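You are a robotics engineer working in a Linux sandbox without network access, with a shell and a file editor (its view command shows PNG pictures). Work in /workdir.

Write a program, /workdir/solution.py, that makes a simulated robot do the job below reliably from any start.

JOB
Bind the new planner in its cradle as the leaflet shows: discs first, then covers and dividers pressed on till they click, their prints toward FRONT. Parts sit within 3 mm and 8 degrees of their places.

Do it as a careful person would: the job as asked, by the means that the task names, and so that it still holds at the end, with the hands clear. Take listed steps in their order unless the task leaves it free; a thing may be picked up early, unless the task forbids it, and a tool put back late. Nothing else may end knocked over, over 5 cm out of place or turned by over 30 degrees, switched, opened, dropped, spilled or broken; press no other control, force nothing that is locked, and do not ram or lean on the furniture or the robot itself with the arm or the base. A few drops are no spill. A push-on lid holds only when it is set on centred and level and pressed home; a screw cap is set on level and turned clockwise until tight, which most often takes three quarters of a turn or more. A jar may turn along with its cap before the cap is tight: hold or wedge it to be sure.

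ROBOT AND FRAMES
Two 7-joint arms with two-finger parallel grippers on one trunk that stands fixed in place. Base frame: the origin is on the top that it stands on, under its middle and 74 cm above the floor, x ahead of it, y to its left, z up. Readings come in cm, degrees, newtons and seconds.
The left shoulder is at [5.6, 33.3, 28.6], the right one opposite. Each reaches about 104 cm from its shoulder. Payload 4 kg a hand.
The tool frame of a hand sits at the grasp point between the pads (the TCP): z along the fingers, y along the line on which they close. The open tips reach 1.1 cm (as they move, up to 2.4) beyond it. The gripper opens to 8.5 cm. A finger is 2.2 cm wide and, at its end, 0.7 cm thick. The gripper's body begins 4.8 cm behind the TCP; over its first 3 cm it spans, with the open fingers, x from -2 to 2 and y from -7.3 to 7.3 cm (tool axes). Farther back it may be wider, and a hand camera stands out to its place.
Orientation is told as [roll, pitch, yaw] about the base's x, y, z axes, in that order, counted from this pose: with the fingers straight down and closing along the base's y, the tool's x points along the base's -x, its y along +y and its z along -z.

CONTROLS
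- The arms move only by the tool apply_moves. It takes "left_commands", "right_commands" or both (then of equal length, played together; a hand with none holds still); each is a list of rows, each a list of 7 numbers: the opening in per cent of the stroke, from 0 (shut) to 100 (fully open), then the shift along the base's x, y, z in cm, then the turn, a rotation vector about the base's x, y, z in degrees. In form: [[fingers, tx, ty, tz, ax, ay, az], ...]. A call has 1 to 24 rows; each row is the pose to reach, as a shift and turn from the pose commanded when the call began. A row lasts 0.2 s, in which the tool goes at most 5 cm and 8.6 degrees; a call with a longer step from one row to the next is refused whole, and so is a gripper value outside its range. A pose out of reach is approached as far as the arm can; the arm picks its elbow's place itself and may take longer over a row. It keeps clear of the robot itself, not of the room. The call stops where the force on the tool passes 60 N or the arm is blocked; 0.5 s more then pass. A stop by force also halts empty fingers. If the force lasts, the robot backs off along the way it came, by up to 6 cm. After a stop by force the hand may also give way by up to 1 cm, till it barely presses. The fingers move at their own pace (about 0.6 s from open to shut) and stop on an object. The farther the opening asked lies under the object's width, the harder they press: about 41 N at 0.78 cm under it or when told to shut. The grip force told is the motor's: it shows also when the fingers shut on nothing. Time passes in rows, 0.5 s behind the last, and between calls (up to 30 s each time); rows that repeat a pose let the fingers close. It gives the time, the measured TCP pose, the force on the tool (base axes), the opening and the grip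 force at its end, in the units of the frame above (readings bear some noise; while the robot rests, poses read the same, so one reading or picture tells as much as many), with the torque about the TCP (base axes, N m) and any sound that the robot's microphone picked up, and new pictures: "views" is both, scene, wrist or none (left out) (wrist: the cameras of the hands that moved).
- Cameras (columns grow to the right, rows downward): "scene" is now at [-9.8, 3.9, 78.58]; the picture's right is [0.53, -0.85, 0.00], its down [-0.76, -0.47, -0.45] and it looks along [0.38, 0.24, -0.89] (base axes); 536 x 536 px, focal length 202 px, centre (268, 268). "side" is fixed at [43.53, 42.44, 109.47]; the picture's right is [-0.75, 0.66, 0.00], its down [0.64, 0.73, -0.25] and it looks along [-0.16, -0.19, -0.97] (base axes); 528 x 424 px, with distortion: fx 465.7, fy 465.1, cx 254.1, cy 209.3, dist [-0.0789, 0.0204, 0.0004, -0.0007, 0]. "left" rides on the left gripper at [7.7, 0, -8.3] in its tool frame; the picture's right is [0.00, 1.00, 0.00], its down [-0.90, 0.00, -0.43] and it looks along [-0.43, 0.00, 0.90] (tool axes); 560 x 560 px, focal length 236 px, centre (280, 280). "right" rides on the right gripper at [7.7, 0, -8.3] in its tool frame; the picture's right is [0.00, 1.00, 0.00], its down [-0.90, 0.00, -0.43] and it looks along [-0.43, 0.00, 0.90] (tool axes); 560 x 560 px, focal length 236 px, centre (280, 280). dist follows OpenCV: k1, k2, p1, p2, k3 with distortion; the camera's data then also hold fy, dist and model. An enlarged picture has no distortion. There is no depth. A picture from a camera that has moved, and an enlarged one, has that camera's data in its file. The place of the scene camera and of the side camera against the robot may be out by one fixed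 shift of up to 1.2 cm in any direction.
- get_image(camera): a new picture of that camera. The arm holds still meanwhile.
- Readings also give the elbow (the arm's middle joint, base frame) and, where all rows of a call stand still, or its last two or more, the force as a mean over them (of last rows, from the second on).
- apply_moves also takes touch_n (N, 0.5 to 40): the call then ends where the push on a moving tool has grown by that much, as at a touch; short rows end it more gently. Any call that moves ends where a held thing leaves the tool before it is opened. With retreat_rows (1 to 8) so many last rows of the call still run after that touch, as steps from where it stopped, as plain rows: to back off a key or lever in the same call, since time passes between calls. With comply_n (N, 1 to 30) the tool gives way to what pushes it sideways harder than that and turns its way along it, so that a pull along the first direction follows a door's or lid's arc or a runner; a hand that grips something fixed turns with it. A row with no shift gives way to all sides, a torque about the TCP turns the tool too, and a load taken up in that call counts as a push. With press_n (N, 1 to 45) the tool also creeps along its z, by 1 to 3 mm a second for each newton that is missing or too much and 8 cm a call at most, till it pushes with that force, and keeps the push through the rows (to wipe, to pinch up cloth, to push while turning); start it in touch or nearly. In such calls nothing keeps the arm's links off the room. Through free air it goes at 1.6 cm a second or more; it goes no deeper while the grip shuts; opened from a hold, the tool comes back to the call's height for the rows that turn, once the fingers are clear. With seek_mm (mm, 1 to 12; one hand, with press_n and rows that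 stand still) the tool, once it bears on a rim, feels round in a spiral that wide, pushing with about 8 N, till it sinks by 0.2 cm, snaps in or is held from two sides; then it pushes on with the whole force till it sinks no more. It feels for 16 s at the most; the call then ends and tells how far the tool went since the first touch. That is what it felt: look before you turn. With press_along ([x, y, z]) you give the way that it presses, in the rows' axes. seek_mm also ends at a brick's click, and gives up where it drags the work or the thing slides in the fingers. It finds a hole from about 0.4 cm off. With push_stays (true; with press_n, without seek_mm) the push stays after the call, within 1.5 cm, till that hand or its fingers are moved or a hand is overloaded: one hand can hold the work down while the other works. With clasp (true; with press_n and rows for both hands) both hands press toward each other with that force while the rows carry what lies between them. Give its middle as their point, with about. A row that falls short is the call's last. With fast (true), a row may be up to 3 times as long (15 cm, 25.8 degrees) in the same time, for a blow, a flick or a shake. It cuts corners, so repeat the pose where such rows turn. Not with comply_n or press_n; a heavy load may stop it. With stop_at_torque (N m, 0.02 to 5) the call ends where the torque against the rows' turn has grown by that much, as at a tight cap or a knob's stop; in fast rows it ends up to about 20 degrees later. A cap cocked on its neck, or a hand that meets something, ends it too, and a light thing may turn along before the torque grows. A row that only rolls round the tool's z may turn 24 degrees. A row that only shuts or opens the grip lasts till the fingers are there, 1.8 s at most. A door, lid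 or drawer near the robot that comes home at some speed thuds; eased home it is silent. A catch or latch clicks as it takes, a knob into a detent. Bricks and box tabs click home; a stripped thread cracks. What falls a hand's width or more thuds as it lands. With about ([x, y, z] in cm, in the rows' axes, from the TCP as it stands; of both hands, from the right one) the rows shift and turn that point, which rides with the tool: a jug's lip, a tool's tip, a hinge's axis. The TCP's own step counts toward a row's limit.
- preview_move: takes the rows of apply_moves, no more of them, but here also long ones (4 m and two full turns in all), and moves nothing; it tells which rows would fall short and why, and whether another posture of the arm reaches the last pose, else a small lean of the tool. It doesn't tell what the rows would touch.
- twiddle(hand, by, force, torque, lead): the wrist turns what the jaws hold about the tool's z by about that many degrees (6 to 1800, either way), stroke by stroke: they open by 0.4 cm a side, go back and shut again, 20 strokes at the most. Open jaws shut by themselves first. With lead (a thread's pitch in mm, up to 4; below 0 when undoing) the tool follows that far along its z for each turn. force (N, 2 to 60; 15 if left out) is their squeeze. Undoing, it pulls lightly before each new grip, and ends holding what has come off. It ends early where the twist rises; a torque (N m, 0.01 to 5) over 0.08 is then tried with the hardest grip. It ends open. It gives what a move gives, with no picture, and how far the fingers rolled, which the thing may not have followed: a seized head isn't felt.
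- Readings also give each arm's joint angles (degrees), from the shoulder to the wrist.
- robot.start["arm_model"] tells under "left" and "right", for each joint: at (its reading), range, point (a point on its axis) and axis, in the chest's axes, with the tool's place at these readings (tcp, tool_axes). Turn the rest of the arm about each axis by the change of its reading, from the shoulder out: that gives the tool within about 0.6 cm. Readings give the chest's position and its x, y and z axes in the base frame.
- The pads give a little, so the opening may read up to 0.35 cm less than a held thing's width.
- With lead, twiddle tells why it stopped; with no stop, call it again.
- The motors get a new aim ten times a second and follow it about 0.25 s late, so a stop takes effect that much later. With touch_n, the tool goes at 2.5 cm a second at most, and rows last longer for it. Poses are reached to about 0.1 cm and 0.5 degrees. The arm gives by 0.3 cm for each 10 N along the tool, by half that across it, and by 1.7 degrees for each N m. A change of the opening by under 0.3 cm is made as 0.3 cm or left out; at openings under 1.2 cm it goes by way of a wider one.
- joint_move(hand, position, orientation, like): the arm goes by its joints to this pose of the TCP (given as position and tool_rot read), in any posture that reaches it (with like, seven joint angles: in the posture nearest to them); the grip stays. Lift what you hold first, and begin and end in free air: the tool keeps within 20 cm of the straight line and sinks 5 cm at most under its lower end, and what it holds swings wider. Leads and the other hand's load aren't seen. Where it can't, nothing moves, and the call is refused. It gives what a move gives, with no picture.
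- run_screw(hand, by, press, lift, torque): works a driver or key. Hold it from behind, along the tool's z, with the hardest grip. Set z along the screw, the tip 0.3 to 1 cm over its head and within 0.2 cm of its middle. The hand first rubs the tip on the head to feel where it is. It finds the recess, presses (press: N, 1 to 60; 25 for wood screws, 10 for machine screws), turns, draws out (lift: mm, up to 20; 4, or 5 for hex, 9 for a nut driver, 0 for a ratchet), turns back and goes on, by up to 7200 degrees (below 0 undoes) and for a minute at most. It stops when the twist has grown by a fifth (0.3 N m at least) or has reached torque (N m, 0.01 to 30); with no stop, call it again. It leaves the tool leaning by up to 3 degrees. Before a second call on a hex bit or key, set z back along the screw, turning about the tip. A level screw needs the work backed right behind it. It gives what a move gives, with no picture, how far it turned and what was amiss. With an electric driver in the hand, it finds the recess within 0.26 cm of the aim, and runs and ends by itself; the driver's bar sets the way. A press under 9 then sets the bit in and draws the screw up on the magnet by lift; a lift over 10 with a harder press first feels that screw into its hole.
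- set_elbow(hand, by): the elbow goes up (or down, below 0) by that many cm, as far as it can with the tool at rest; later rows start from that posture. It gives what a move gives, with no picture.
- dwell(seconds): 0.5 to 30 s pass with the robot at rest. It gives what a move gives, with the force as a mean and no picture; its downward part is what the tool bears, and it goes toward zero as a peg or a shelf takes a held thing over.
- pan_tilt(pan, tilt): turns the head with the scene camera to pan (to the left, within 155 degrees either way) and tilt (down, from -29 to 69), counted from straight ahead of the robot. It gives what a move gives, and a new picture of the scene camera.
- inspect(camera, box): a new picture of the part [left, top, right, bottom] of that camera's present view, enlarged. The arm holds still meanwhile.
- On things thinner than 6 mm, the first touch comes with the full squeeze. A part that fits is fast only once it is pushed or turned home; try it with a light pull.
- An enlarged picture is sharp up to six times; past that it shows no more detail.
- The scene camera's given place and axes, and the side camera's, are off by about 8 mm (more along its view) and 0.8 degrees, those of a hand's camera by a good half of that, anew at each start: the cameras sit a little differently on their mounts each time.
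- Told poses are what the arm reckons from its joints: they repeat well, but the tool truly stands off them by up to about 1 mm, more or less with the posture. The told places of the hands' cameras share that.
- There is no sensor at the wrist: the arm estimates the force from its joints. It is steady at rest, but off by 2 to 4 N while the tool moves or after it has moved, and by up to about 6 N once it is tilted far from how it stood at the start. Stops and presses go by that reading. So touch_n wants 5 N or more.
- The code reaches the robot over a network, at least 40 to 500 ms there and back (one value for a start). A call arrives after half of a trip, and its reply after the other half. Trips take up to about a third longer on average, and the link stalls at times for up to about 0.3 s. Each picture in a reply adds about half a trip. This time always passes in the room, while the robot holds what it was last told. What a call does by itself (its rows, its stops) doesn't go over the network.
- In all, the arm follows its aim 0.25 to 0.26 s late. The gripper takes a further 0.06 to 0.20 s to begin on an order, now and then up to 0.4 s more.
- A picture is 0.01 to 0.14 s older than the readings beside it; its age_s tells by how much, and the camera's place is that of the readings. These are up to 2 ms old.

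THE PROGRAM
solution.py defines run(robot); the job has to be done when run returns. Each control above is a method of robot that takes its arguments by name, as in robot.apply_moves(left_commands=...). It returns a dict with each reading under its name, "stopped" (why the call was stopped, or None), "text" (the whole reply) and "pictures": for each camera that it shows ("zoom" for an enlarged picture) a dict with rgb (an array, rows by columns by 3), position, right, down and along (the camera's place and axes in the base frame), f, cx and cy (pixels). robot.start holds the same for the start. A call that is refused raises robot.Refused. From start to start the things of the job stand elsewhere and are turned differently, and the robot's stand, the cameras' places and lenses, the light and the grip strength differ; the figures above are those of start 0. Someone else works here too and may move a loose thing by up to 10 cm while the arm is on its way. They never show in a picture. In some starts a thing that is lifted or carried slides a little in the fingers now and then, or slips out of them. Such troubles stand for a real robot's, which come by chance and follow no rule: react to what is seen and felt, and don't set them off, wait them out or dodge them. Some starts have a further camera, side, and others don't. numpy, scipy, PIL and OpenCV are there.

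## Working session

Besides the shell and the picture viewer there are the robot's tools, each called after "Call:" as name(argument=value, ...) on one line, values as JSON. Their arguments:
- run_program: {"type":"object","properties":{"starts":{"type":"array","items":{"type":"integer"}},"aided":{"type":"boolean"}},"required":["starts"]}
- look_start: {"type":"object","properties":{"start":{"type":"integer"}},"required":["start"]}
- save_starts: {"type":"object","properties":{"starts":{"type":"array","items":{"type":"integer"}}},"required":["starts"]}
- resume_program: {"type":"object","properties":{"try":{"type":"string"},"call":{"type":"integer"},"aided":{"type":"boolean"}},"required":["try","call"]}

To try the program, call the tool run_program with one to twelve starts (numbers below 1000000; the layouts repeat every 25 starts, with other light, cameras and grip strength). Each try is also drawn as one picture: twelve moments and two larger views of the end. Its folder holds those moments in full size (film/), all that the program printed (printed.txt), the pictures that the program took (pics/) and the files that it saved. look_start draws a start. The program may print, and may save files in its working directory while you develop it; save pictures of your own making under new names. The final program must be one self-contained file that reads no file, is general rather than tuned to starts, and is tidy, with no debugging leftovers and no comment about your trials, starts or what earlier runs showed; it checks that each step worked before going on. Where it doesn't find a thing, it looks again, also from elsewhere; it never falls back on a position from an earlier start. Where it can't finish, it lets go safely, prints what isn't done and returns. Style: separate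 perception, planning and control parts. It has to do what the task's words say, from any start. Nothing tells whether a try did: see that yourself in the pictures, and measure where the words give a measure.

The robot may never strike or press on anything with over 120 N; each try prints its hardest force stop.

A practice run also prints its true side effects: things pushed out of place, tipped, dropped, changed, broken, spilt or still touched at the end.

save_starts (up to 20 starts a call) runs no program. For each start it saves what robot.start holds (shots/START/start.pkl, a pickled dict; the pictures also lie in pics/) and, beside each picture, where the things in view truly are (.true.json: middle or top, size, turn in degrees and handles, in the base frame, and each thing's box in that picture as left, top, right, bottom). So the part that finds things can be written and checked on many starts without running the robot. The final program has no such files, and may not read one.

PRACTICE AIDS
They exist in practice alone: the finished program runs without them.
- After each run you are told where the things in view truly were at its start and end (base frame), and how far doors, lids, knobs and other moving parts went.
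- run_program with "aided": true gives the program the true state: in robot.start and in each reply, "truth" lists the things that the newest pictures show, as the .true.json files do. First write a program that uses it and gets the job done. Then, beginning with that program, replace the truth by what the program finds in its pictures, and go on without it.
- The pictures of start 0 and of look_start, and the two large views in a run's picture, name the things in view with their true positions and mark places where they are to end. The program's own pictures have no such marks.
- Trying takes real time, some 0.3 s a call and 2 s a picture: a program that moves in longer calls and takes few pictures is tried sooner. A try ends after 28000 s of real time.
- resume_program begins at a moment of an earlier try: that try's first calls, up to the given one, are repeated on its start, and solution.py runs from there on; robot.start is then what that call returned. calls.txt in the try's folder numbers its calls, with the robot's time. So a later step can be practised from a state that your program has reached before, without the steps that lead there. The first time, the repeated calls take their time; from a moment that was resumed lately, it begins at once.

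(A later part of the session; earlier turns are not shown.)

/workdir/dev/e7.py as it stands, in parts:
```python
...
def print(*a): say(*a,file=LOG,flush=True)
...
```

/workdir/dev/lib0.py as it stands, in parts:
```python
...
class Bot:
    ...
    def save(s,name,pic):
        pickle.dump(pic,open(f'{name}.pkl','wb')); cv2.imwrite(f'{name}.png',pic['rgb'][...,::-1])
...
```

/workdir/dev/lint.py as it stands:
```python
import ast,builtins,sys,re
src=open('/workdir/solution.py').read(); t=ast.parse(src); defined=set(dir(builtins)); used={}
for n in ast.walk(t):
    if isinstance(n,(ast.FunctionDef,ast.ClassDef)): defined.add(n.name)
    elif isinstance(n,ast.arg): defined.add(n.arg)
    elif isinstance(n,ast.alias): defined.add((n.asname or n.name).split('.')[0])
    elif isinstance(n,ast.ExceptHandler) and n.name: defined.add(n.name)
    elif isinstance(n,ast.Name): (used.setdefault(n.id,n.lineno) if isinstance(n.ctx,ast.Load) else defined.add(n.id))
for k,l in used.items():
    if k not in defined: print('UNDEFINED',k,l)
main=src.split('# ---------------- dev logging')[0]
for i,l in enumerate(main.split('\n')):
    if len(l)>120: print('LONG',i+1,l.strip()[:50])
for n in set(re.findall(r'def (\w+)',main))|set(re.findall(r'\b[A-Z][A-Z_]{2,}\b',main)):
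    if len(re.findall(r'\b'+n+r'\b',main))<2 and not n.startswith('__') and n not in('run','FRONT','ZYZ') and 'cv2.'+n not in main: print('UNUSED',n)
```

```bash
cd /workdir && cat src/e_control.py; cat dev/build.sh; cat dev/l.sh dev/r.sh
```

```text
# ======================================================================================
# Control
# ======================================================================================

ZERO_AXES = np.diag([-1.0, 1.0, -1.0])  # the tool's axes at a roll, pitch and yaw of zero
ROWS_IN_A_CALL, FULL_GAP = 24, 8.5


class Trouble(Exception):
    """The job can't go on."""


class OutOfReach(Trouble):
    """An arm can't get to where it was sent."""


class Mishap(Exception):
    """A step has gone wrong and may be tried again."""


class Blocked(Mishap):
    """Something is in the way, so that the same step would fail again."""


class Moved(Mishap):
    """A fixture has been moved since it was measured."""


class Link:
    """The calls to the robot, with its newest readings and the sounds that it has heard."""

    def __init__(self, robot):
        self.robot, self.readings, self.sounds = robot, dict(robot.start), []

    def call(self, control, **arguments):
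        reply = getattr(self.robot, control)(**arguments)
        self.readings.update(reply)
        if reply.get("heard"):
            self.sounds.append(str(reply["heard"]))
        return reply

    def heard_click(self):
        return any("snap" in sound or "click" in sound for sound in self.sounds)


class Arm:
    """One arm with its gripper and camera."""

    def __init__(self, link, side):
        self.link, self.side = link, side
        chest = Pose(link.readings["chest position"], np.transpose(link.readings["chest axes"]))
        joints = chest(link.readings["arm_model"][side]["point"])
        self.shoulder = np.array([*joints[0, :2], joints[1, 2]])
        self.opening = 100
        self.mount, self.white = Pose(), 1.0
        self.seen_at, self.offsets = None, []
        self.frame = self.look()

    @property
    def reading(self):
        angles = self.link.readings[self.side + "_tool_rot"]
        return Pose(self.link.readings[self.side + "_position"],
                    Rotation.from_euler("xyz", angles, degrees=True).as_matrix() @ ZERO_AXES)

    @property
    def pose(self):
        """The tool's pose: by its camera's place, or after a move by its reading, which is offset from that."""
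        offset = nudge(np.median(self.offsets, 0))
        return self.seen_at or Pose(self.reading.p + offset.p, offset.R @ self.reading.R)

    @property
    def gap(self):
        return self.link.readings[self.side + "_finger_gap"]

    @property
    def holds(self):
        return self.opening == 0 and self.gap > 0.1

    def look(self, points=None):
        """A new view, enlarged to the points if some are given."""
        if points is None:
            picture = self.link.call("get_image", camera=self.side)["pictures"][self.side]
        else:
            pixels = self.frame.project(points, self.pose @ CAMERA @ self.mount)
            side = int(min(np.ptp(pixels, axis=0).max() + 24, *self.frame.size))
            corner = np.clip((pixels.min(0) + pixels.max(0) - side) / 2, 0, self.frame.size - side).astype(int)
            box = np.append(corner, corner + side).tolist()
            picture = self.link.call("inspect", camera=self.side, box=box)["pictures"]["zoom"]
        view = View(picture, self.mount, self.white)
        tool = self.seen_at = view.told @ CAMERA.inverse
        self.offsets.append([*(tool.p - self.reading.p), *turn_vector(tool.R @ self.reading.R.T)])
        return view

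    def drive(self, control, **arguments):
        """Calls a control that moves the arm. Returns why it was stopped, or None."""
        self.seen_at = None
        stopped = self.link.call(control, **arguments)["stopped"]
        if stopped and "left the tool" in stopped:
            raise Mishap("it slipped out of the fingers")
        return stopped

    def move(self, *goals, opening=None, step=4.5, touch=None, press=None):
        """Goes straight through the goals, bearing on with press (N). Returns whether a touch (N) ended it early."""
        self.opening = self.opening if opening is None else opening
        options = {name: force for name, force in (("touch_n", touch), ("press_n", press)) if force}
        way = [self.pose, *interpolate(self.pose, goals, step)]
        for first in range(0, len(way) - 1, ROWS_IN_A_CALL):
            start, *poses = way[first:first + ROWS_IN_A_CALL + 1]
            rows = [[self.opening, *(pose.p - start.p).tolist(), *turn_vector(pose.R @ start.R.T).tolist()]
                    for pose in poses]
            stopped = self.drive("apply_moves", **{self.side + "_commands": rows}, **options)
            if stopped and touch:
                return True
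            if stopped:
                raise Trouble(f"the {self.side} arm was stopped ({stopped})")
            if not press and not self.pose.is_near(poses[-1], 2.5, 15):
                raise OutOfReach(f"the {self.side} arm doesn't reach far enough")
        return False

    def swing(self, goal):
        """Goes through free air by the joints, into a good posture."""
        angles = Rotation.from_matrix(goal.R @ ZERO_AXES).as_euler("xyz", degrees=True)
        try:
            self.drive("joint_move", hand=self.side, position=goal.p.tolist(), orientation=angles.tolist(),
                       like=posture_for(goal, self.shoulder).tolist())
        except self.link.robot.Refused:
            if not self.pose.is_near(goal, np.inf, 10):
                self.move(unwound(self.pose, self.shoulder), unwound(goal, self.shoulder))
        if not self.pose.is_near(goal, 1, 3):
            self.move(goal)

    def go(self, goal):
        """Goes up, across and down to the goal; across by the joints, and high, where that takes a large turn."""
        straight = self.pose.is_near(goal, np.inf, 60)
        self.rise(goal.p[2] if straight else max(goal.p[2], CLEAR_HEIGHT))
        over = raised(goal, self.pose.p[2], self.shoulder)
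        (self.move if straight else self.swing)(over)
        if not over.is_near(goal, 0.5, 1):
            self.move(goal)

    def rise(self, height):
        """Goes up to at least this height."""
        if height > self.pose.p[2] + 0.5:
            self.move(raised(self.pose, height, self.shoulder))

    def back_off(self):
        """Draws the fingers back as far as the arm can, and lifts the hand clear."""
        with suppress(OutOfReach):
            self.move(self.pose @ Pose(-APPROACH * Z), step=1.5)
        self.rise(CLEAR_HEIGHT)

    def park(self):
        self.rise(CLEAR_HEIGHT)
        self.swing(parking_pose(self.shoulder))

    def fingers(self, opening):
        self.opening = opening
        self.drive("apply_moves", **{self.side + "_commands": [[opening, 0, 0, 0, 0, 0, 0]] * 2})

    def release(self):
        """Opens the fingers a little wider than they are."""
        self.fingers(min(100, round(100 * (self.gap + 1.2) / FULL_GAP)))

    def check_hold(self, thickness, slack=0.3, failure=Mishap):
        if not max(thickness / 2, thickness - 0.5) < self.gap < thickness + slack:
            raise failure("the fingers don't hold it")


#!/bin/bash
cd /workdir; if [ "$1" = final ]; then cat src/*.py > solution.py; else cat src/*.py dev/wrap.py $@ > solution.py; fi; python3 -m py_compile solution.py && wc -l solution.py
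python3 dev/lint.py
#!/bin/bash
awk -v a=$2 -v b=$3 '/^[0-9]+ /{n=$1} n>=a&&n<=b' /workdir/runs/$1/log.txt | sed -E 's/ +/ /g; s/\[ /[/g' | cut -c1-${4:-175}
#!/bin/bash
# recovery digest of a run
python3 - "$@" <<'P'
import sys,glob,re
for d in sorted(glob.glob(f'/workdir/runs/{sys.argv[1]}*')):
    out=['\n== '+d.split('/')[-1]]; n=0
    for l in open(d+'/log.txt'):
        m=re.match(r'(\d+) (\w+)',l)
        if m: n=m[1]
        if 'TEST DROP' in l: out.append(f'\n{n} DROP '+l.split('DROP ')[1][:3]+':')
        elif '!!' in l: out.append(f'[{n} !!'+l[5:].split('[')[0].strip()[:70]+']')
        elif 'fit_loose' in l:
            m=re.search(r'mid \[(.*?)\] n \[(.*?)\].*share (\S+) TRUE (.*)',l)
            if not m: out.append(f'{n}:None'); continue
            p=list(map(float,m[1].split())); T=eval(m[4]); e=sum((a-b)**2 for a,b in zip(p,T[0][0]))**.5 if T else 0
            out.append(f'{n}:({p[0]:.0f},{p[1]:.0f},{p[2]:.1f} nz{float(m[2].split()[2]):.1f})'+(f'ERR{e:.1f}/{m[3]}' if e>.5 else ''))
        elif 'fit_stray' in l:
            m=re.search(r'<\[(.*?)\].* n \[(.*?)\]',l); out.append(f'{n}:disc'+(str([round(float(x),1) for x in m[1].split()]+[abs(float(m[2].split()[2]))]) if m else 'None'))
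        elif 'pinch_plan' in l and 'slant' in l: out.append('pinch'+l.split('slant ')[1].strip())
        elif 'slide_sheet' in l and 'STOP' in l: out.append('slide')
        elif 'REFUSED' in l or 'Error' in l: out.append('['+l[:60].strip()+']')
        elif 'out of reach' in l: out.append(f'[{n} short]')
        elif 'snap' in l: out.append('SNAP')
        elif l.startswith('END'): out.append('END '+l.split()[-1])
    print(*out,end='')
print()
P
```

```bash
cd /workdir && cat src/d_plan.py
```

```text
# ======================================================================================
# Planning
# ======================================================================================

DOWN = np.diag([1.0, -1.0, -1.0])  # fingers down, closing along y, with the camera in front
UPPER_ARM, FOREARM, WRIST_SETBACK, WRIST_FLEX, WRIST_ROLL = 42.1, 31.4, 31.0, 112, 172
ROLLS, PRESS_LEAN = range(-24, 25, 3), 9
DISC_LIFT, SHEET_LIFT, APPROACH = 5.3, 19.0, 3.0
CLEAR_HEIGHT = 26.0  # of the empty hand, over all that stands on the table
FRONT_GAP = 5.5  # from the cradle's middle to a sheet that comes down before it
SWING_HEIGHT = 40.0  # of a hand that holds a sheet anyhow
HOVER_HEIGHT = POST_TOP + 2.5  # of a sheet's lower edge, while it is measured
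RELEASE_HEIGHT = POST_TOP - 1.0  # of a sheet's lower edge, when both its corners are in their grooves
SLIDING_SPOT = 5.6 * Z  # where the fingertips bear on a sheet that they slide


def leaning(angle):
    """The hand leant to the front, with the fingers pointing down and back."""
    return turn(angle * Y) @ DOWN


def fingertips_at(point, axes):
    return Pose(point - TIP_REACH * axes[:, 2], axes)


def interpolate(start, goals, step):
    """The poses, a row apart, from the start through the goals.

    The last row is short, since the arm lands exactly only after a short one.
    """
    for goal in goals:
        shift, spin = goal.p - start.p, turn_vector(goal.R @ start.R.T)
        count = int(max(length(shift) / step, length(spin) / 8)) + 1
        shares = list(np.arange(1, count + 1) / count)
        if goal is goals[-1] and length(shift) / count > 0.8:
            shares.insert(-1, 1 - 0.4 / length(shift))
        yield from (Pose(start.p + shift * share, turn(spin * share) @ start.R) for share in shares)
        start = goal


def survey_poses(shoulder):
    """Places from which a hand overlooks its side of the table."""
    return [Pose((shoulder[0] + x, shoulder[1] * spread, z), DOWN)
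            for x, spread, z in ((24, 1, 40), (26, 0.7, 32), (26, 1.5, 42))]


def parking_pose(shoulder):
    return Pose((shoulder[0] + 39, shoulder[1] * 1.35, 38), DOWN)


# Places to look from, each in the frame of what is looked at.
CALIBRATION_POSES = [Pose((4, 0, 21), turn(angle * Z) @ DOWN) for angle in (90, -90, 0)]
LOOKOUTS = {CRADLE.name: Pose((6, 0, 13), leaning(30)), BOARD.name: Pose((5, 8, 22), leaning(15)),
            RACK.name: Pose((8, 0, 36), leaning(10))}


def stray_lookouts(cradle, shoulder):
    near = [cradle @ Pose((10, y, 26), leaning(lean)) for lean in (10, 25) for y in (-15, 5, -30)]
    return near + survey_poses(shoulder)


def disc_lookouts(point, lean, shoulder):
    """Two places for a close look at a disc, with the hand leaning by this much or as the arm needs it; or none."""
    for distance, more in product((18, 26), (0, 15, 30)):
        poses = [Pose(point + y * Y, leaning(lean + more)) @ Pose(-distance * Z) for y in (-5, 5)]
        if all(in_reach(pose, shoulder) and pose.p[0] > shoulder[0] + 12 for pose in poses):
            return poses
    return []


def lookouts_round(point, shoulder, from_behind):
    if from_behind:
        poses = [Pose((x, point[1] + y, 28), turn(90 * Z) @ DOWN) for x, y in ((9, -10), (10, 8), (16, -2))]
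    else:
        poses = [Pose((np.clip(point[0], 24, 31) + x, point[1] + y, z), leaning(lean))
                 for x, y, z, lean in ((10, -18, 32, 10), (1, 0, 38, 0), (10, 18, 32, 10), (20, 0, 26, 25))]
    return [pose for pose in poses if in_reach(pose, shoulder)]


def watching_poses(cradle, shoulder):
    """Where the free hand watches the sheets from: in front of the cradle, as far to its own side as it has to be."""
    side = np.sign(cradle.inverse(shoulder)[1])
    for bearing in range(35, 65, 3):
        pose = cradle @ on_table(0, 0, bearing * side) @ Pose((25, 0, 23.5), leaning(55))
        poses = [pose + shift for shift in ((0, 0, 0), (3, 0, 2), (0, 0, -3))]
        if all(in_reach(pose + X, shoulder) for pose in poses):
            break
    return poses


def waiting_pose(cradle, shoulder):
    """Where the free hand waits, clear of the working arm."""
    return watching_poses(cradle, shoulder)[0] @ Pose(R=turn(20 * Y)) + (4, 30 * np.sign(shoulder[1]), 3)


def posture_for(pose, shoulder):
    """The joint angles for a pose with the elbow straight over the line from shoulder to wrist."""
    wrist = pose(-WRIST_SETBACK * Z) - shoulder
    bend = np.arccos(np.clip((wrist @ wrist - UPPER_ARM ** 2 - FOREARM ** 2) / (2 * UPPER_ARM * FOREARM), -1, 1))
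    lift = (np.arctan2(length(wrist[:2]), wrist[2])
            - np.arctan2(FOREARM * np.sin(bend), UPPER_ARM + FOREARM * np.cos(bend)))
    bearing, lift, bend = np.degrees([np.arctan2(wrist[1], wrist[0]), lift, bend])
    forearm = turn(bearing * Z) @ turn((lift + bend) * Y)
    twist, flex, roll = Rotation.from_matrix(forearm.T @ pose.R @ turn(180 * Z)).as_euler("ZYZ", degrees=True)
    mirror = -np.sign(shoulder[1])
    return np.array([mirror * bearing, lift, 0, bend, -mirror * twist, flex, -mirror * roll])


def elbow_room(pose, shoulder):
    """How far a pose is from folding the arm against itself."""
    local = pose.inverse(shoulder)
    return min(length(local + WRIST_SETBACK * Z) - 24.5, 2 * (length(local[:2]) - 11.2))


def in_reach(pose, shoulder):
    bearing, _, _, bend, _, flex, roll = abs(posture_for(pose, shoulder))
    return elbow_room(pose, shoulder) > 0.5 and bearing < 90 and bend > 15 and flex < WRIST_FLEX and roll < WRIST_ROLL


def raised(pose, height, shoulder):
    """The pose at this height, with the hand leaning no more than the wrist allows there."""
    along = pose.R[:, 2]
    upright = unit(np.cross(Z, along)) * np.degrees(np.arctan2(length(along[:2]), -along[2]))
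    poses = [Pose((*pose.p[:2], height), turn(share * upright) @ pose.R) for share in (0, 0.5, 1)]
    return next((high for high in poses if posture_for(high, shoulder)[5] < WRIST_FLEX), poses[-1])


def unwound(pose, shoulder):
    """The pose with the wrist in the middle of its roll."""
    x, y, _ = pose.p - shoulder
    return Pose(pose.p, turn(np.degrees(np.arctan2(y, x)) * Z) @ DOWN)


def clearance(points, obstacles):
    """How far the points keep from the obstacles, which are pairs of a pose and its boxes."""
    gaps = []
    for pose, boxes in obstacles:
        walls, local = np.reshape(boxes, (-1, 3, 2)), pose.inverse(points)[:, None]
        gaps.append(np.maximum(walls[..., 0] - local, local - walls[..., 1]).max(-1).min(initial=np.inf))
    return min(gaps, default=np.inf)


def sheet_boxes(sheet, x, z):
    """The boxes of a sheet that stands across x with its foot at z."""
    body = (x - 0.4, x + 0.4, -sheet.half_length, sheet.half_length, z, z + sheet.shoulder)
    if sheet.tab is None:
        return [body]
    return [body, (*body[:2], sheet.tab - TAB_HALF_LENGTH, sheet.tab + TAB_HALF_LENGTH, z, z + sheet.height)]


def disc_box(centre):
    return tuple(np.ravel([(value - half, value + half) for value, half in zip(centre, (2.3, 0.5, 2.3))]))


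def next_disc(in_slots, on_board, cradle, board, blocked):
    """The holder to take from and the slot to fill, or None if the board has no disc that is wanted."""
    for holder in np.argsort(length(board(HOLDERS) - cradle(30 * X))):
        for slot in (0, 6, 1, 5, 2, 4, 3):
            if in_slots[slot] is None and on_board[holder] == DISC_COLOURS[slot] and (holder, slot) not in blocked:
                return holder, slot
    return None


def disc_plan(slot):
    """The grasp in the disc's frame, and where the disc is let go in the cradle's.

    Beside a post there is no room for a finger: such a disc is held by its front and let roll in.
    """
    axes = leaning(30)
    if slot in (0, len(SLOTS) - 1):
        return fingertips_at(0.8 * X + FINGER_HALF_WIDTH * axes[:, 0], axes), Pose(SLOTS[slot] + (1.0, 0, 1.1))
    return fingertips_at(-0.5 * axes[:, 2], axes), Pose(SLOTS[slot] + (-0.1, 0, 0.15))


def disc_route(disc, cradle, slot):
    """A disc's way from where it stands to the front of its slot, round the posts.

    It is tilted as soon as it is out of its holder, so that it topples and doesn't roll away if it falls.
    """
    height, tilt = HOLDERS[0, 2] + DISC_LIFT, turn(-39 * X)
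    corner = Pose((7.5, np.clip(cradle.inverse(disc.p)[1], -15, 15), height), tilt)
    return [disc + 1.4 * Z, disc @ Pose(DISC_LIFT * Z, tilt), cradle @ corner,
            cradle @ Pose((7.5, SLOTS[slot, 1], height))]


def holder_seats(on_board):
    """The poses of a disc in the free holders, with its x up and its z toward the hand; the easiest first."""
    seats = [Pose(centre, np.transpose([Z, side * X, side * Y])) for side in (-1, 1)
             for centre, colour in zip(HOLDERS, on_board) if not colour]
    return sorted(seats, key=lambda seat: (seat.R[1, 2], -seat.p[0], -seat.p[1] * seat.R[1, 2]))


def hand_room(poses, pads, obstacles, shoulder):
    """How much room the hand has at these poses; below zero if too little."""
    if not in_reach(poses[0], shoulder):
        return -1
    fingers = clearance(np.vstack([pose(pads) for pose in poses]), obstacles)
    body = clearance(np.vstack([pose(HAND_BODY) for pose in poses]), obstacles) if fingers > -0.05 else -1
    return min(body, 2) + 4 * min(fingers, 0.3) if body > 0.2 else -1


def stray_plan(disc, seats, board, obstacles, shoulder):
    """How to grip a stray disc across its diameter so that it can be stood in one of the board's seats, or None.

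    Returns the disc's pose, turned about its axis as in the seat, the tool's pose in that frame, and the seat.
    """
    plans = []
    for lean, depth in product((30, 45, 60, 75, 90), (0, 0.35, 0.8)):
        axes = leaning(lean)
        grasp = Pose(-axes @ (FINGER_HALF_WIDTH - 0.3 - depth, 0, WIDE_TIP_REACH - 0.12 - depth), axes)
        usable = [seat for seat in seats if hand_room([board @ seat @ grasp], WIDE_PADS, obstacles, shoulder) > 1]
        for seat, flip, angle in product(usable[:1], (0, 180), range(0, 360, 10)):
            pose = disc @ Pose(R=turn(flip * X) @ turn(angle * Z))
            pick, start = pose @ grasp, pose @ grasp @ Pose(-APPROACH * Z)
            room = hand_room([pick, start], WIDE_PADS, obstacles, shoulder)
            if room >= 0 and in_reach(start + 6 * Z, shoulder) and abs(posture_for(pick, shoulder)[6]) < 135:
                plans.append((room + depth - 0.3 * pick.R[0, 2], pose, grasp, seat))
    return max(plans, key=lambda plan: plan[0])[1:] if plans else None


def stray_route(pick, goal, obstacles):
    """The tool's lowest clear way with a stray disc: up, across with the camera to the front, and round to the goal."""
    for lift in range(2, 20):
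        up = pick + lift * Z
        route = [up, Pose((*goal.p[:2], max(up.p[2], goal.p[2])), leaning(30)), goal]
        way = interpolate(up, route[1:], 1.0)
        if all(clearance(pose(np.vstack([WIDE_PADS, HAND_BODY])), obstacles) > 1 for pose in way):
            break
    return route


def groove_pose(cradle, sheet, height):
    return cradle @ Pose((GROOVES[SHEETS.index(sheet)], 0, height))


def sheet_route(berth, cradle):
    """A sheet's way from where it stands, round those that are bound, to the front of the cradle."""
    x, y, _ = cradle.inverse(berth.p)
    height = STAND_FLOOR + SHEET_LIFT
    return [berth + SHEET_LIFT * Z, cradle @ Pose((max(x, 4), 0.85 * y, height)),
            cradle @ Pose((FRONT_GAP, 0, height))]


def over_sheet(y, z, roll):
    """A tool pose in a sheet's frame, rolled in its plane, with the lower corner of the fingertips at z."""
    drop = FINGER_HALF_WIDTH * abs(np.sin(np.radians(roll)))
    return fingertips_at((0, y, z + drop), turn(roll * X) @ turn(90 * Z) @ DOWN)


def roomiest(poses, places, shoulder):
    """Of tool poses in a sheet's frame, the most central and upright that leaves the arm room at its places."""
    def merit(pose):
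        room = min(elbow_room(place @ pose, shoulder) for place in places)
        return min(room, 2.0) - 0.06 * abs(pose(TIP_REACH * Z)[1]) - 1.2 * abs(pose.R[1, 2])
    return max(poses, key=merit)


def top_grasps(sheet, rolls):
    """The grasps by which a sheet can be stood in its grooves."""
    spots = np.arange(-5, 6) if sheet.tab is None else sheet.tab + np.array([-1, 0, 1])
    return [over_sheet(y, sheet.height - grip_depth(sheet), roll) for y, roll in product(spots, rolls)]


def sheet_press(sheet, y, seat, shoulder):
    """The tool pose, leant a little to the front, that puts a corner of the shut fingertips on a sheet's top."""
    lean = Pose(sheet.height * Z, turn(PRESS_LEAN * Y)) @ Pose(-sheet.height * Z)
    poses = [lean @ over_sheet(y + FINGER_HALF_WIDTH * np.sign(roll), sheet.height, roll) for roll in ROLLS if roll]
    return seat @ roomiest(poses, [seat + -1.5 * Z], shoulder)


def press_spots(sheet):
    """Where to press a sheet: as near its middle as the top can be reached, then to either side."""
    if sheet.tab:
        inner = np.sign(sheet.tab) * (abs(sheet.tab) - TAB_HALF_LENGTH + 0.8)
        return [inner] * 5
    return [0, 0, 3.5, -1, 0] if sheet.tab is None else [0, 0, 1.2, -1.2, 0]


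def grip_depth(sheet):
    """The deepest grip at which the fingers stay over the sheets that are already bound."""
    cover_top = SHEETS[0].seat + SHEETS[0].height
    return 2.0 if sheet is SHEETS[0] else RELEASE_HEIGHT + sheet.height - cover_top - 0.3


def rim_grasps(sheet):
    """Grasps all round a sheet."""
    grasps = []
    for a, b in cut(sheet_outline(sheet._replace(tab=None)), 3.5):
        along = unit(a - b)
        edge = Pose((a + b) / 2 * (0, 1, 1), np.transpose([X, along, np.cross(X, along)]))
        grasps += [edge @ over_sheet(0, -2.5, roll) for roll in (-40, -20, 0, 20, 40)]
    return grasps


def pinch_plan(sheet, pose, grasps, obstacles, shoulder, tried):
    """How to take a loose sheet by one of the grasps, with the camera on either side; or None.

    Returns the grasp and the tool's way. The fingers may come at a slant to a sheet that isn't held upright. If it
    rests on its far edge, the lower finger then tips it up into line before they shut, so that it levers on nothing.
    """
    plans, with_sheet = [], obstacles + [(pose, sheet_boxes(sheet, 0, 0))]
    slants = (0, 4, -4) if abs(pose.R[2, 0]) < 0.15 else (0, 15, -15, 30, -30)
    for grasp, side, slant in product(grasps, (0, 180), slants):
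        grasp = grasp @ Pose(R=turn(side * Z))
        pick = pose @ grasp @ Pose(1.5 * Z, turn(slant * X)) @ Pose(-1.5 * Z)
        start = pick + -4.5 * (pose @ grasp).R[:, 2]
        if pick.R[2, 2] < 0.05 and not any(pick.is_near(way[1], 1.5, 20) for way in tried):
            room = min(hand_room([pick], NARROW_PADS, obstacles, shoulder),
                       hand_room([start + z * Z for z in (0, 3, 6, 10)], NARROW_PADS, with_sheet, shoulder))
            flex, roll = abs(posture_for(start, shoulder)[5:])
            if room >= 0 and roll < WRIST_ROLL - 7:
                strain = 0.1 * length(grasp.inverse(6 * Z)[:2]) + 0.05 * max(flex, 95)
                plans.append((room - strain - 0.06 * abs(slant) - pick.R[2, 2], grasp, start, pick))
    if not plans:
        return None
    _, grasp, start, pick = max(plans, key=lambda plan: plan[0])
    far = grasp.inverse(sheet_outline(sheet))[..., 2].max() * Z
    scoop = (pose @ grasp)(far) - pick(far)
    rests_on_far_edge = scoop[2] > 0.5 and abs(pick.R[2, 0]) < 0.3
    return grasp, [start, pick, pick + scoop * rests_on_far_edge]


def lifting_route(pick, shoulder):
    """The tool's way with a loose sheet: straight up, then to where it may swing freely over the table."""
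    up = raised(pick, pick.p[2] + 14, shoulder)
    return [up, raised(up + (np.clip(up.p[0], 27, 32) - up.p[0]) * X, SWING_HEIGHT, shoulder)]


def laying_route(sheet, grasp, pick, cradle, shoulder):
    """The tool's way down till a sheet, however it is held, leans with its far edge on the table before the cradle."""
    held = Pose(R=turn(45 * Y) @ turn(np.copysign(90, pick.R[1, 0]) * Z) @ DOWN) @ grasp.inverse
    corners = held(sheet_outline(sheet))[:, 0]
    down = (held + (cradle(7 * X) - (corners[:, 0].min(), corners[:, 1].mean(), corners[:, 2].min()))) @ grasp
    return [raised(down, SWING_HEIGHT, shoulder), down]


def slides(sheet, pose, middle, edge):
    """Ways to slide a lying sheet: out onto free table, else round, else to the table's edge.

    Each is a list of the fingertips' x, y and heading. At the edge, the sheet's top is to jut out
    askew, since the wrist can't bend far enough to take it from straight ahead.
    """
    (x, y, z), normal = pose(SLIDING_SPOT), pose.R[:, 0] * np.sign(pose.R[2, 0])
    propped, level = z > 0.6, np.degrees(np.arctan(normal[1] / (normal[0] + 0.05)))
    free = edge - (4 if propped else 6)
    askew = -50 if sheet.tab == 0 else 62 if sheet.tab and sheet.tab * pose.R[2, 0] > 0 else -62
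    half = ((np.degrees(np.arctan2(pose.R[1, 2], pose.R[0, 2])) - askew + 180) % 360 - 180) / 2
    if x < free - 3:
        yield from ([(x, y, level), (free, y + aside, level)] for aside in (0, -8, 8))
    if propped:
        yield [(x, y, level), (x, middle, level)]
    elif abs(half) > 12 or abs(y - middle) > 4:
        yield [(x, y, half), (free, y, half), (free, middle, half), (free, middle, 0), (free, middle, -half)]
    if x < edge - 3.5:
        yield [(x, y, np.clip(half, -12, 12)), (edge - 2.8, y, np.clip(-half, -12, 12))]


def sliding_route(sheet, pose, choices, obstacles, shoulder, tried):
    """The open hand's way for the first of the slides in which neither it nor the sheet meets anything, or None."""
    fingertips = Pose(pose(SLIDING_SPOT) * Z, leaning(15)) @ Pose((0.1 - FINGER_HALF_WIDTH, 0, -OPEN_TIP_REACH))
    face = pose(lattice(0, sheet.half_length * np.linspace(-1, 1, 19), np.linspace(0, sheet.shoulder, 12))) + 0.3 * Z
    for stops in choices if abs(pose.R[2, 0]) > 0.75 else ():
        route = [on_table(*stop) @ fingertips for stop in stops]
        swept = np.vstack([tool(route[0].inverse(face)) for tool in interpolate(route[0], route[1:], 1.0)])
        if (clearance(swept, obstacles) > min(clearance(face, obstacles), 0) - 0.15
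                and hand_room(route, OPEN_PADS, obstacles, shoulder) >= 0
                and not any(all(route[end].is_near(way[end], 1, 10) for end in (0, -1)) for way in tried)):
            return route
    return None
```

```bash
cd /workdir && python - <<'E'
from PIL import Image
import glob
fs=[f'runs/061_start161/pics/{n}.png' for n in ['250_zoom','252_zoom','255_zoom','260_right','269_zoom','271_zoom']]
ims=[Image.open(f).convert('RGB') for f in fs]
W=Image.new('RGB',(1500,1000))
for i,im in enumerate(ims):
    im.thumbnail((500,500)); W.paste(im,((i%3)*500,(i//3)*500))
W.save('/tmp/m161.png')
E
```

```text
(no output)
```

View /tmp/m161.png

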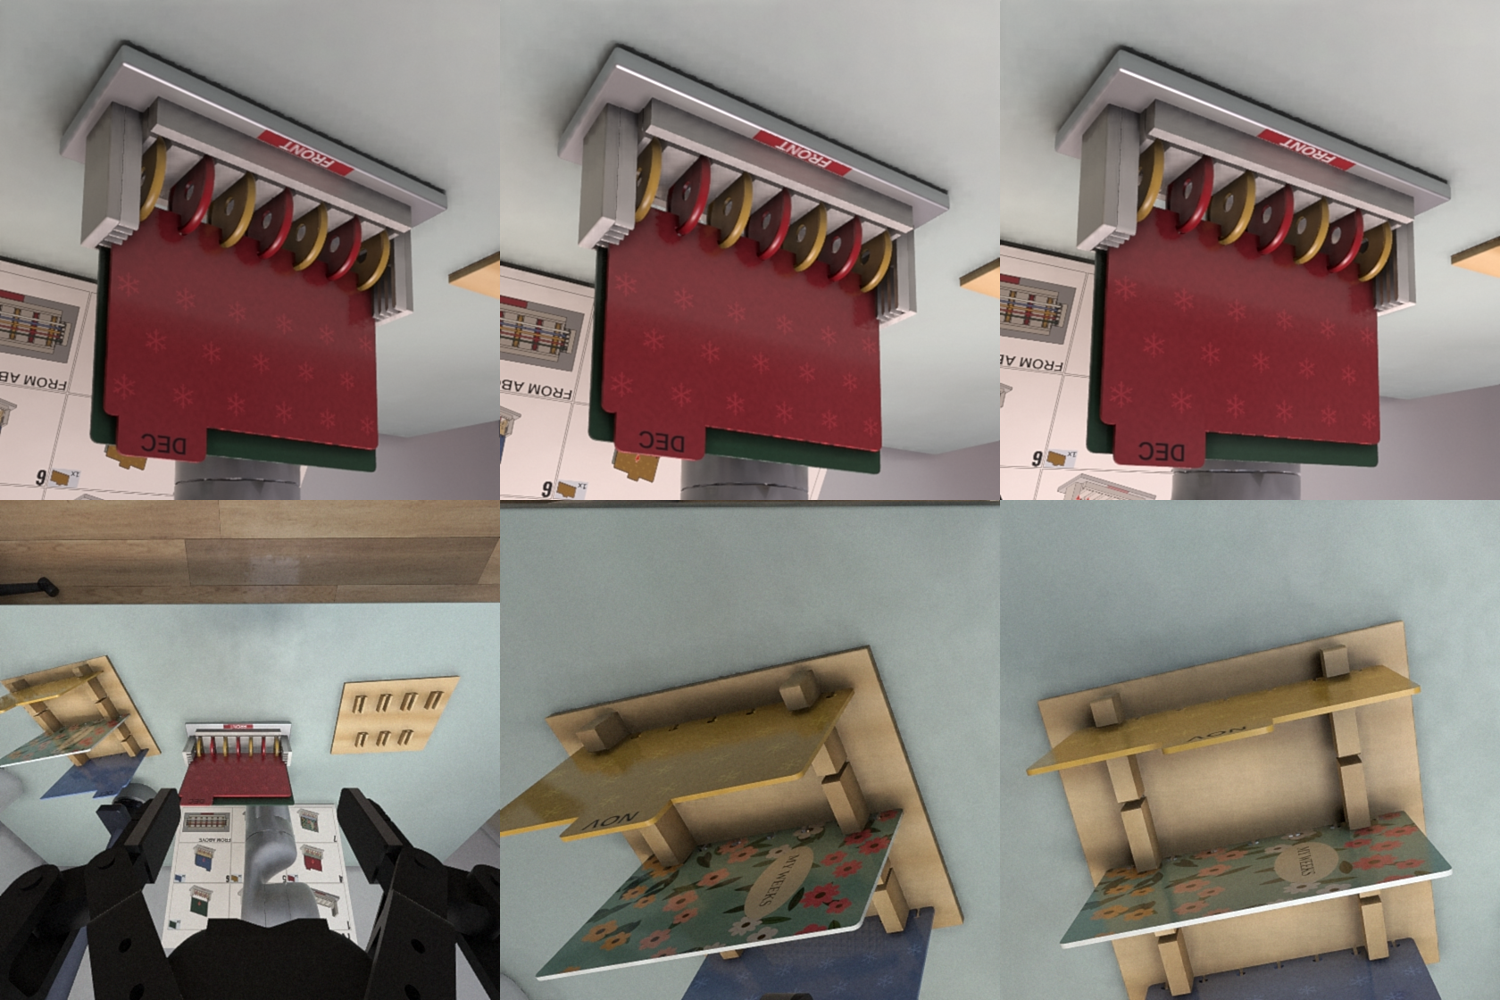

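```bash
cd /workdir && cp solution.py /tmp/solution_061.py && sed -n 196,216p runs/061_start161/calls.txt && dev/build.sh && cat dev/wrap.py
```

```text
196 312.1 s apply_moves
197 312.8 s apply_moves
198 315.4 s apply_moves
199 316.4 s apply_moves
200 316.5 s inspect
201 319.1 s apply_moves
202 321.5 s apply_moves
203 322.7 s apply_moves
204 328.8 s joint_move
205 328.9 s inspect
206 332.3 s apply_moves
207 332.4 s inspect
208 334.7 s apply_moves
209 336.1 s apply_moves
210 337.2 s apply_moves
211 338.0 s apply_moves
212 339.4 s apply_moves
213 340.6 s apply_moves
214 342.9 s apply_moves
215 343.0 s inspect
216 345.2 s apply_moves
1717 solution.py


# ---------------- dev logging ----------------
import time as _time, pickle as _pickle, traceback as _tb
np.set_printoptions(suppress=True,linewidth=200,precision=2)
_LOG=open('log.txt','w'); _SC={}; _ST={'n':0,'job':None}
def _log(*a): print(*a,file=_LOG,flush=True)
def _fmt(r):
    if isinstance(r,Pose): return f'<{r.p} {turn_vector(r.R)}>'
    if isinstance(r,(Sheet,Fixture)): return r.name
    if isinstance(r,dict): return {_fmt(k):_fmt(v) for k,v in r.items()}
    if isinstance(r,(tuple,list)): return '('+' '.join(str(_fmt(x)) for x in r)+')'
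    if isinstance(r,(float,np.floating)): return round(float(r),2)
    if isinstance(r,View): return 'view'
    return r
def _spy(name,score=None,extra=None):
    if name not in globals(): return
    f=globals()[name]
    def g(*a,**k):
        r=f(*a,**k); _SC[name]=r
        if score!='quiet': _log('  *',name,_fmt(r),_fmt(_SC[score][1]) if score in _SC else '',extra(r,*a) if extra else '')
        return r
    globals()[name]=g
for _n in('search_table','fit_edges','best_fit'): _spy(_n,'quiet')
for _n,_s in(('fit_fixture','best_fit'),('register','best_fit'),('calibrate','fit_edges'),('read_discs',None),('read_berths',None),('next_disc',None),('sheet_grasp',None),('spot_strays',None),('stray_grasp',None)): _spy(_n,_s)
_spy('refit','fit_edges',lambda r,v,f,p:(f.name,len(visible(v,f,p)),_SC['fit_edges'][0]))
_spy('fit_stray',None,lambda r,v,c,g:r and f'{c} n {r.R[:,2]} share {np.array([edge_share(x.rgb,disc_contour(x,r)) for x in v])}'); _spy('fit_held_disc','best_fit',lambda r,v,e:_fmt(e.inverse@r)); _spy('search_table'); _spy('name_sheet',None,lambda r,v,p:_fmt(face_look(v,p)))
_spy('fit_sheet','fit_edges',lambda r,v,s,p,c:'' if r is None else f'REL {_fmt(c.inverse@r)} MOVED {_fmt(p.inverse@r)}')
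_spy('spot_sheet'); _spy('find_table_edge'); _spy('pinch_plan',None,lambda r,s,p,*a:r and f'slant {turn_vector((p@r[0]).R.T@r[1][1].R)[0]:.0f}')
_spy('fit_loose_sheet',None,lambda r,v,s,p,l:r and f"mid {r(s.height/2*Z)} n {r.R[:,0]} up {r.R[:,2]} share {fit_outline(v,s,r)[1]:.2f} TRUE {[(t['centre'],t['tilt']) for t in _ST['job'].link.readings.get('truth',[]) if s.name.lower() in t['name']]}")
class _R:
    def __init__(s,r): s.r=r; s.start=r.start; s.Refused=r.Refused
    def __getattr__(s,name):
        def f(**k):
            _ST['n']+=1
            try: r=getattr(s.r,name)(**k)
            except s.r.Refused as e: _log(_ST['n'],name,'REFUSED',e); raise
            h=k.get('hand') or k.get('camera') or ('left' if 'left_commands' in k else 'right')
            if name in('get_image','inspect'):
                j=_ST['job']; a=[x for x in(j.hand,j.watcher) if x.side==h][0] if j else None
                p=list(r['pictures'].values())[0]
                _pickle.dump(dict(pic=p,tool=(r.get(h+'_position'),r.get(h+'_tool_rot')),mount=(a.mount.p,a.mount.R) if a else None,white=a.white if a else 1,truth=r.get('truth'),cradle=(j.cradle.p,j.cradle.R) if j and j.places.get('cradle') else None,stands={n:(q.p,q.R) for n,q in j.places.items() if q} if j else None),open(f"v{_ST['n']:03d}.pkl",'wb'))
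                _log(_ST['n'],name,h,_tb.extract_stack()[-4].name,r.get('heard') or '')
            elif name=='preview_move': _log(_ST['n'],name,r['text'][:300])
            else:
                notes=[l for l in r['text'].split('\n') if l and not l.startswith(('left_','right_','time_s','chest','head','truth')) and 'allow a turn' not in l]
                who=[x.name for x in _tb.extract_stack()[:-2] if x.name not in('move','swing','fingers','drive','go','rise')][-1]
                _log(_ST['n'],who,'J' if name=='joint_move' else '',h[0],r['time_s'],r[h+'_position'],r[h+'_tool_rot'],'F',r[h+'_ft_force'],'gap',r[h+'_finger_gap'],'q',np.round(r[h+'_joint angles']).astype(int),*(['STOP',r['stopped'][11:60]] if r['stopped'] else []),*[x[:110] for x in notes if not x.startswith('stopped')])
            return r
        return f
for _E in (Trouble,Mishap):
    def _ei(s,*a): Exception.__init__(s,*a); _log('  !!',type(s).__name__,*a,[x.name for x in _tb.extract_stack()[-4:-1]])
    _E.__init__=_ei
_run=run; _init=Job.__init__
def _i(s,r): _init(s,r); _ST['job']=s
Job.__init__=_i
def run(robot):
    try: _run(_R(robot))
    except BaseException: _log(_tb.format_exc()); raise
    j=_ST['job']; _log('END',j.in_slots,[s.name for s in j.bound],j.link.readings['time_s'])
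```

Call:
run_program(starts=[161], aided=true)

```text
start 161: the program ran to its end; ended at 480 s after 285 calls; force stops 0; side effects: none; picture: runs/062_start161/film.png
truly, at the start (base frame, cm): binding cradle middle [18.0, -27.0, 3.6], turned 90.0 degrees; gold binding disc middle [26.5, -50.0, 3.0], turned -177.0 degrees; red binding disc middle [27.2, -63.4, 3.0], turned -177.0 degrees; gold binding disc middle [18.6, -52.7, 3.0], turned -177.0 degrees; red binding disc middle [18.8, -57.2, 3.0], turned -177.0 degrees; gold binding disc middle [27.0, -59.0, 3.0], turned -177.0 degrees; red binding disc middle [26.7, -54.5, 3.0], turned -177.0 degrees; gold binding disc middle [19.1, -61.7, 3.0], turned -177.0 degrees; plain cover middle [26.9, 3.8, 7.2], turned 101.0 degrees; december divider middle [18.7, 2.2, 7.4], turned 101.0 degrees; november divider middle [30.7, 4.6, 7.3], turned 101.0 degrees; october divider middle [14.2, 1.3, 7.4], turned 101.0 degrees; floral cover middle [22.8, 3.0, 7.2], turned 101.0 degrees; disc board middle [22.8, -56.9, 1.0], turned 93.0 degrees; cover rack middle [22.6, 3.0, 1.7], turned 101.0 degrees
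truly, at the end (base frame, cm): binding cradle middle [18.0, -27.0, 3.6], turned 90.0 degrees; gold binding disc middle [17.9, -34.6, 3.4], turned 0.0 degrees; red binding disc middle [17.9, -27.0, 3.4], turned 180.0 degrees; gold binding disc middle [17.9, -29.5, 3.4], turned -180.0 degrees; red binding disc middle [17.9, -21.9, 3.4], turned -180.0 degrees; gold binding disc middle [18.1, -19.4, 3.4], turned 0.0 degrees; red binding disc middle [18.0, -32.1, 3.4], turned -180.0 degrees; gold binding disc middle [17.9, -24.5, 3.4], turned -180.0 degrees; plain cover middle [16.8, -27.0, 10.7], turned 90.0 degrees; december divider middle [17.4, -27.0, 11.1], turned 90.0 degrees; november divider middle [18.0, -27.0, 11.1], turned 90.0 degrees; october divider middle [18.6, -27.0, 11.1], turned 90.0 degrees; floral cover middle [19.2, -27.0, 10.7], turned 90.0 degrees
```

```bash
cd /workdir && cat > solution.py <<'E'
def run(robot):
    print(robot.start["text"][:1500])
    for _ in range(3):
        r = robot.dwell(seconds=0.5)
        print(r["right_finger_gap"], r["right_finger_force"], r["right_ft_force"])
E
grep -n "THICKNESS" src/b_parts.py; dev/l.sh 062_start161 203 213 200; grep -h " take .*gap 0\.[0-4]" runs/05*/log.txt runs/06*/log.txt | sed -E 's/.*gap ([0-9.]+).*/\1/' | sort | uniq -c
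```

```text
25:DISC_RADIUS, DISC_THICKNESS, DISC_FILLET = 2.2, 0.5, 0.15
39:SHEET_THICKNESS, TAB_HALF_LENGTH = 0.2, 2.45
111:    return loop([(SHEET_THICKNESS / 2, y, z) for y, z in corners])
203 inspect right measure 
 * fit_fixture <[22.67 3.12 0. ] [0. 0. 11.28]> 0.94 
204 take_sheet r 331.5 [30.9, 4.71, 18.38] [-0.1, -3.0, -78.9] F [-0.9, 0.9, -0.1] gap 3.39 q [45 29 -19 93 12 62 33]
205 inspect right check 
 * refit <[22.66 3.03 0. ] [0. 0. 11.32]> 0.92 ('cover rack', 44, array([-0.02, -0.09, -0.02, -0. , 0. , 0.04]))
206 take r 333.9 [30.83, 4.77, 14.42] [0.2, -3.1, -78.6] F [0.9, 0.7, -0.7] gap 3.39 q [46 32 -18 97 14 55 31]
207 take r 335.2 [30.89, 4.79, 14.46] [0.2, -3.1, -78.6] F [0.7, 0.6, -1.0] gap 0.24 q [46 32 -18 97 14 55 32]
208 take_sheet r 339.0 [23.51, -26.86, 33.43] [0.1, -3.3, -89.8] F [0.0, 0.4, -1.5] gap 0.24 q [22 -16 -1 115 3 83 67]
209 insert_sheet r 343.9 [23.53, -26.85, 23.29] [0.0, -3.2, -89.8] F [-0.8, 0.4, -0.7] gap 0.24 q [22 -11 -2 131 3 61 65]
210 inspect right check 
 * refit <[18.01 -26.88 0. ] [0. 0. -0.05]> 0.88 ('cradle', 79, array([0.01, 0.02, -0. , 0. , 0.01, -0.05]))
211 insert_sheet r 345.7 [18.0, -26.78, 23.34] [0.1, -2.7, -90.3] F [0.3, 0.7, -1.2] gap 0.24 q [25 -19 -4 136 1 65 60]
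212 inspect right check 
 * refit <[18. -26.93 0. ] [0. 0. -0.11]> 0.92 ('cradle', 52, array([-0.01, -0.05, -0.07, -0. , -0.01, -0.06]))
213 watch_sheet l 348.8 [38.52, -12.6, 23.43] [0.0, -55.1, -145.2] F [-0.1, -0.1, -1.7] gap 8.5 q [25 53 -11 62 -41 90 -59]
     18 0.0
      5 0.22
     24 0.23
     93 0.24
     24 0.25
      1 0.27
     18 0.47
     84 0.48
     66 0.49
```

Call:
resume_program(try="061_start161", call=209, aided=true)

```text
start 161: the program ran to its end; ended at 339 s after 3 calls; force stops 0; side effects: pl nov is still touched; picture: runs/063_start161/film.png
truly, at the start (base frame, cm): binding cradle middle [18.0, -27.0, 3.6], turned 90.0 degrees; gold binding disc middle [26.5, -50.0, 3.0], turned -177.0 degrees; red binding disc middle [27.2, -63.4, 3.0], turned -177.0 degrees; gold binding disc middle [18.6, -52.7, 3.0], turned -177.0 degrees; red binding disc middle [18.8, -57.2, 3.0], turned -177.0 degrees; gold binding disc middle [27.0, -59.0, 3.0], turned -177.0 degrees; red binding disc middle [26.7, -54.5, 3.0], turned -177.0 degrees; gold binding disc middle [19.1, -61.7, 3.0], turned -177.0 degrees; plain cover middle [26.9, 3.8, 7.2], turned 101.0 degrees; december divider middle [18.7, 2.2, 7.4], turned 101.0 degrees; november divider middle [30.7, 4.6, 7.3], turned 101.0 degrees; october divider middle [14.2, 1.3, 7.4], turned 101.0 degrees; floral cover middle [22.8, 3.0, 7.2], turned 101.0 degrees; disc board middle [22.8, -56.9, 1.0], turned 93.0 degrees; cover rack middle [22.6, 3.0, 1.7], turned 101.0 degrees
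truly, at the end (base frame, cm): binding cradle middle [18.0, -27.0, 3.6], turned 90.0 degrees; gold binding disc middle [17.8, -34.6, 3.4], turned 0.0 degrees; red binding disc middle [18.2, -21.9, 3.4], turned -180.0 degrees; gold binding disc middle [18.0, -29.5, 3.4], turned -180.0 degrees; red binding disc middle [18.1, -27.0, 3.4], turned -180.0 degrees; gold binding disc middle [17.9, -19.4, 3.4], turned 0.0 degrees; red binding disc middle [18.1, -32.1, 3.4], turned -180.0 degrees; gold binding disc middle [18.1, -24.5, 3.4], turned 180.0 degrees; plain cover middle [16.8, -27.0, 10.7], turned 90.0 degrees; december divider middle [17.4, -27.0, 11.1], turned 90.0 degrees; november divider middle [30.8, 4.6, 7.3], turned 101.0 degrees; october divider middle [14.2, 1.3, 7.4], turned 101.0 degrees; floral cover middle [22.8, 3.0, 7.2], turned 101.0 degrees; cover rack middle [22.6, 3.0, 1.7], turned 101.0 degrees
time_s: 336.1
left_position: [42.43, 17.42, 26.51]
left_tool_rot: [0.2, -34.9, -144.9]
left_ft_force: [0.7, -1.2, 0.2]
left_mean force: [0.74, -1.21, 0.23]
left_torque: [-0.13, -0.01, -0.09]
left_finger_gap: 8.5
left_finger_force: 0.0
left_joint angles: [4.6, 32.0, -2.1, 81.3, -21.5, 93.8, -37.9]
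left_elbow: [28.2, 31.81, 64.3]
right_position: [30.83, 4.7, 14.44]
right_tool_rot: [-0.2, -3.1, -78.8]
right_ft_force: [0.6, -0.5, -0.8]
right_mean force: [0.43, -0.34, -0.72]
right_torque: [-0.02, 0.02, -0.09]
right_finger_gap: 0.24
right_finger_force: 25.1
right_joint angles: [46.0, 32.5, -17.9, 96.5, 13.8, 55.7, 31.6]
right_elbow: [22.01, -17.3, 64.2]
right joints allow a turn about the tool's z of: [280.0, -190.0]
chest position: [-0.02, -0.02, 28.58]
chest axes: [[1.0, 0.0, 0.0], [0.0, 1.0, 0.0], [0.0, 0.0, 1.0]]
0.24 24.8 [0.5, -0.4, -0.8]
0.24 25.4 [0.5, -0.3, -0.9]
0.24 25.0 [0.5, -0.4, -0.9]
```

Call:
resume_program(try="061_start161", call=210, aided=true)

```text
start 161: the program ran to its end; ended at 343 s after 3 calls; force stops 0; side effects: pl nov is still touched; picture: runs/064_start161/film.png
truly, at the start (base frame, cm): binding cradle middle [18.0, -27.0, 3.6], turned 90.0 degrees; gold binding disc middle [26.5, -50.0, 3.0], turned -177.0 degrees; red binding disc middle [27.2, -63.4, 3.0], turned -177.0 degrees; gold binding disc middle [18.6, -52.7, 3.0], turned -177.0 degrees; red binding disc middle [18.8, -57.2, 3.0], turned -177.0 degrees; gold binding disc middle [27.0, -59.0, 3.0], turned -177.0 degrees; red binding disc middle [26.7, -54.5, 3.0], turned -177.0 degrees; gold binding disc middle [19.1, -61.7, 3.0], turned -177.0 degrees; plain cover middle [26.9, 3.8, 7.2], turned 101.0 degrees; december divider middle [18.7, 2.2, 7.4], turned 101.0 degrees; november divider middle [30.7, 4.6, 7.3], turned 101.0 degrees; october divider middle [14.2, 1.3, 7.4], turned 101.0 degrees; floral cover middle [22.8, 3.0, 7.2], turned 101.0 degrees; disc board middle [22.8, -56.9, 1.0], turned 93.0 degrees; cover rack middle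 [22.6, 3.0, 1.7], turned 101.0 degrees
truly, at the end (base frame, cm): binding cradle middle [18.0, -27.0, 3.6], turned 90.0 degrees; gold binding disc middle [17.8, -34.6, 3.4], turned 0.0 degrees; red binding disc middle [18.2, -21.9, 3.4], turned -180.0 degrees; gold binding disc middle [18.0, -29.5, 3.4], turned -180.0 degrees; red binding disc middle [18.1, -27.0, 3.4], turned -180.0 degrees; gold binding disc middle [17.9, -19.4, 3.4], turned 0.0 degrees; red binding disc middle [18.1, -32.1, 3.4], turned -180.0 degrees; gold binding disc middle [18.1, -24.5, 3.4], turned 180.0 degrees; plain cover middle [16.8, -27.0, 10.7], turned 90.0 degrees; december divider middle [17.4, -27.0, 11.1], turned 90.0 degrees; november divider middle [23.6, -26.9, 26.4], turned 90.0 degrees; october divider middle [14.2, 1.3, 7.4], turned 101.0 degrees; floral cover middle [22.8, 3.0, 7.2], turned 101.0 degrees; cover rack middle [22.6, 3.0, 1.7], turned 101.0 degrees; binding leaflet middle [-12.5, -31.3, 13.3], turned 90.0 degrees; disc board middle [22.8, -56.9, 1.0], turned 93.0 degrees
time_s: 339.8
left_position: [42.43, 17.41, 26.51]
left_tool_rot: [0.2, -34.9, -144.9]
left_ft_force: [0.7, -1.2, 0.2]
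left_torque: [-0.13, -0.01, -0.09]
left_finger_gap: 8.5
left_finger_force: 0.1
left_joint angles: [4.6, 32.0, -2.1, 81.3, -21.5, 93.8, -37.9]
left_elbow: [28.21, 31.8, 64.3]
right_position: [23.6, -26.83, 33.49]
right_tool_rot: [0.3, -3.5, -89.9]
right_ft_force: [0.1, 0.7, -1.3]
right_torque: [-0.25, 0.04, -0.23]
right_finger_gap: 0.24
right_finger_force: 25.1
right_joint angles: [22.2, -16.4, -1.4, 114.7, 2.9, 82.8, 66.2]
right_elbow: [-4.8, -38.02, 68.9]
right joints allow a turn about the tool's z of: [340.0, -200.0]
chest position: [-0.02, -0.02, 28.58]
chest axes: [[1.0, 0.0, 0.0], [0.0, 1.0, 0.0], [0.0, 0.0, 1.0]]
0.24 24.9 [-0.2, 0.6, -1.1]
0.24 25.4 [0.0, 0.7, -1.2]
0.24 24.7 [0.0, 0.6, -1.3]
```

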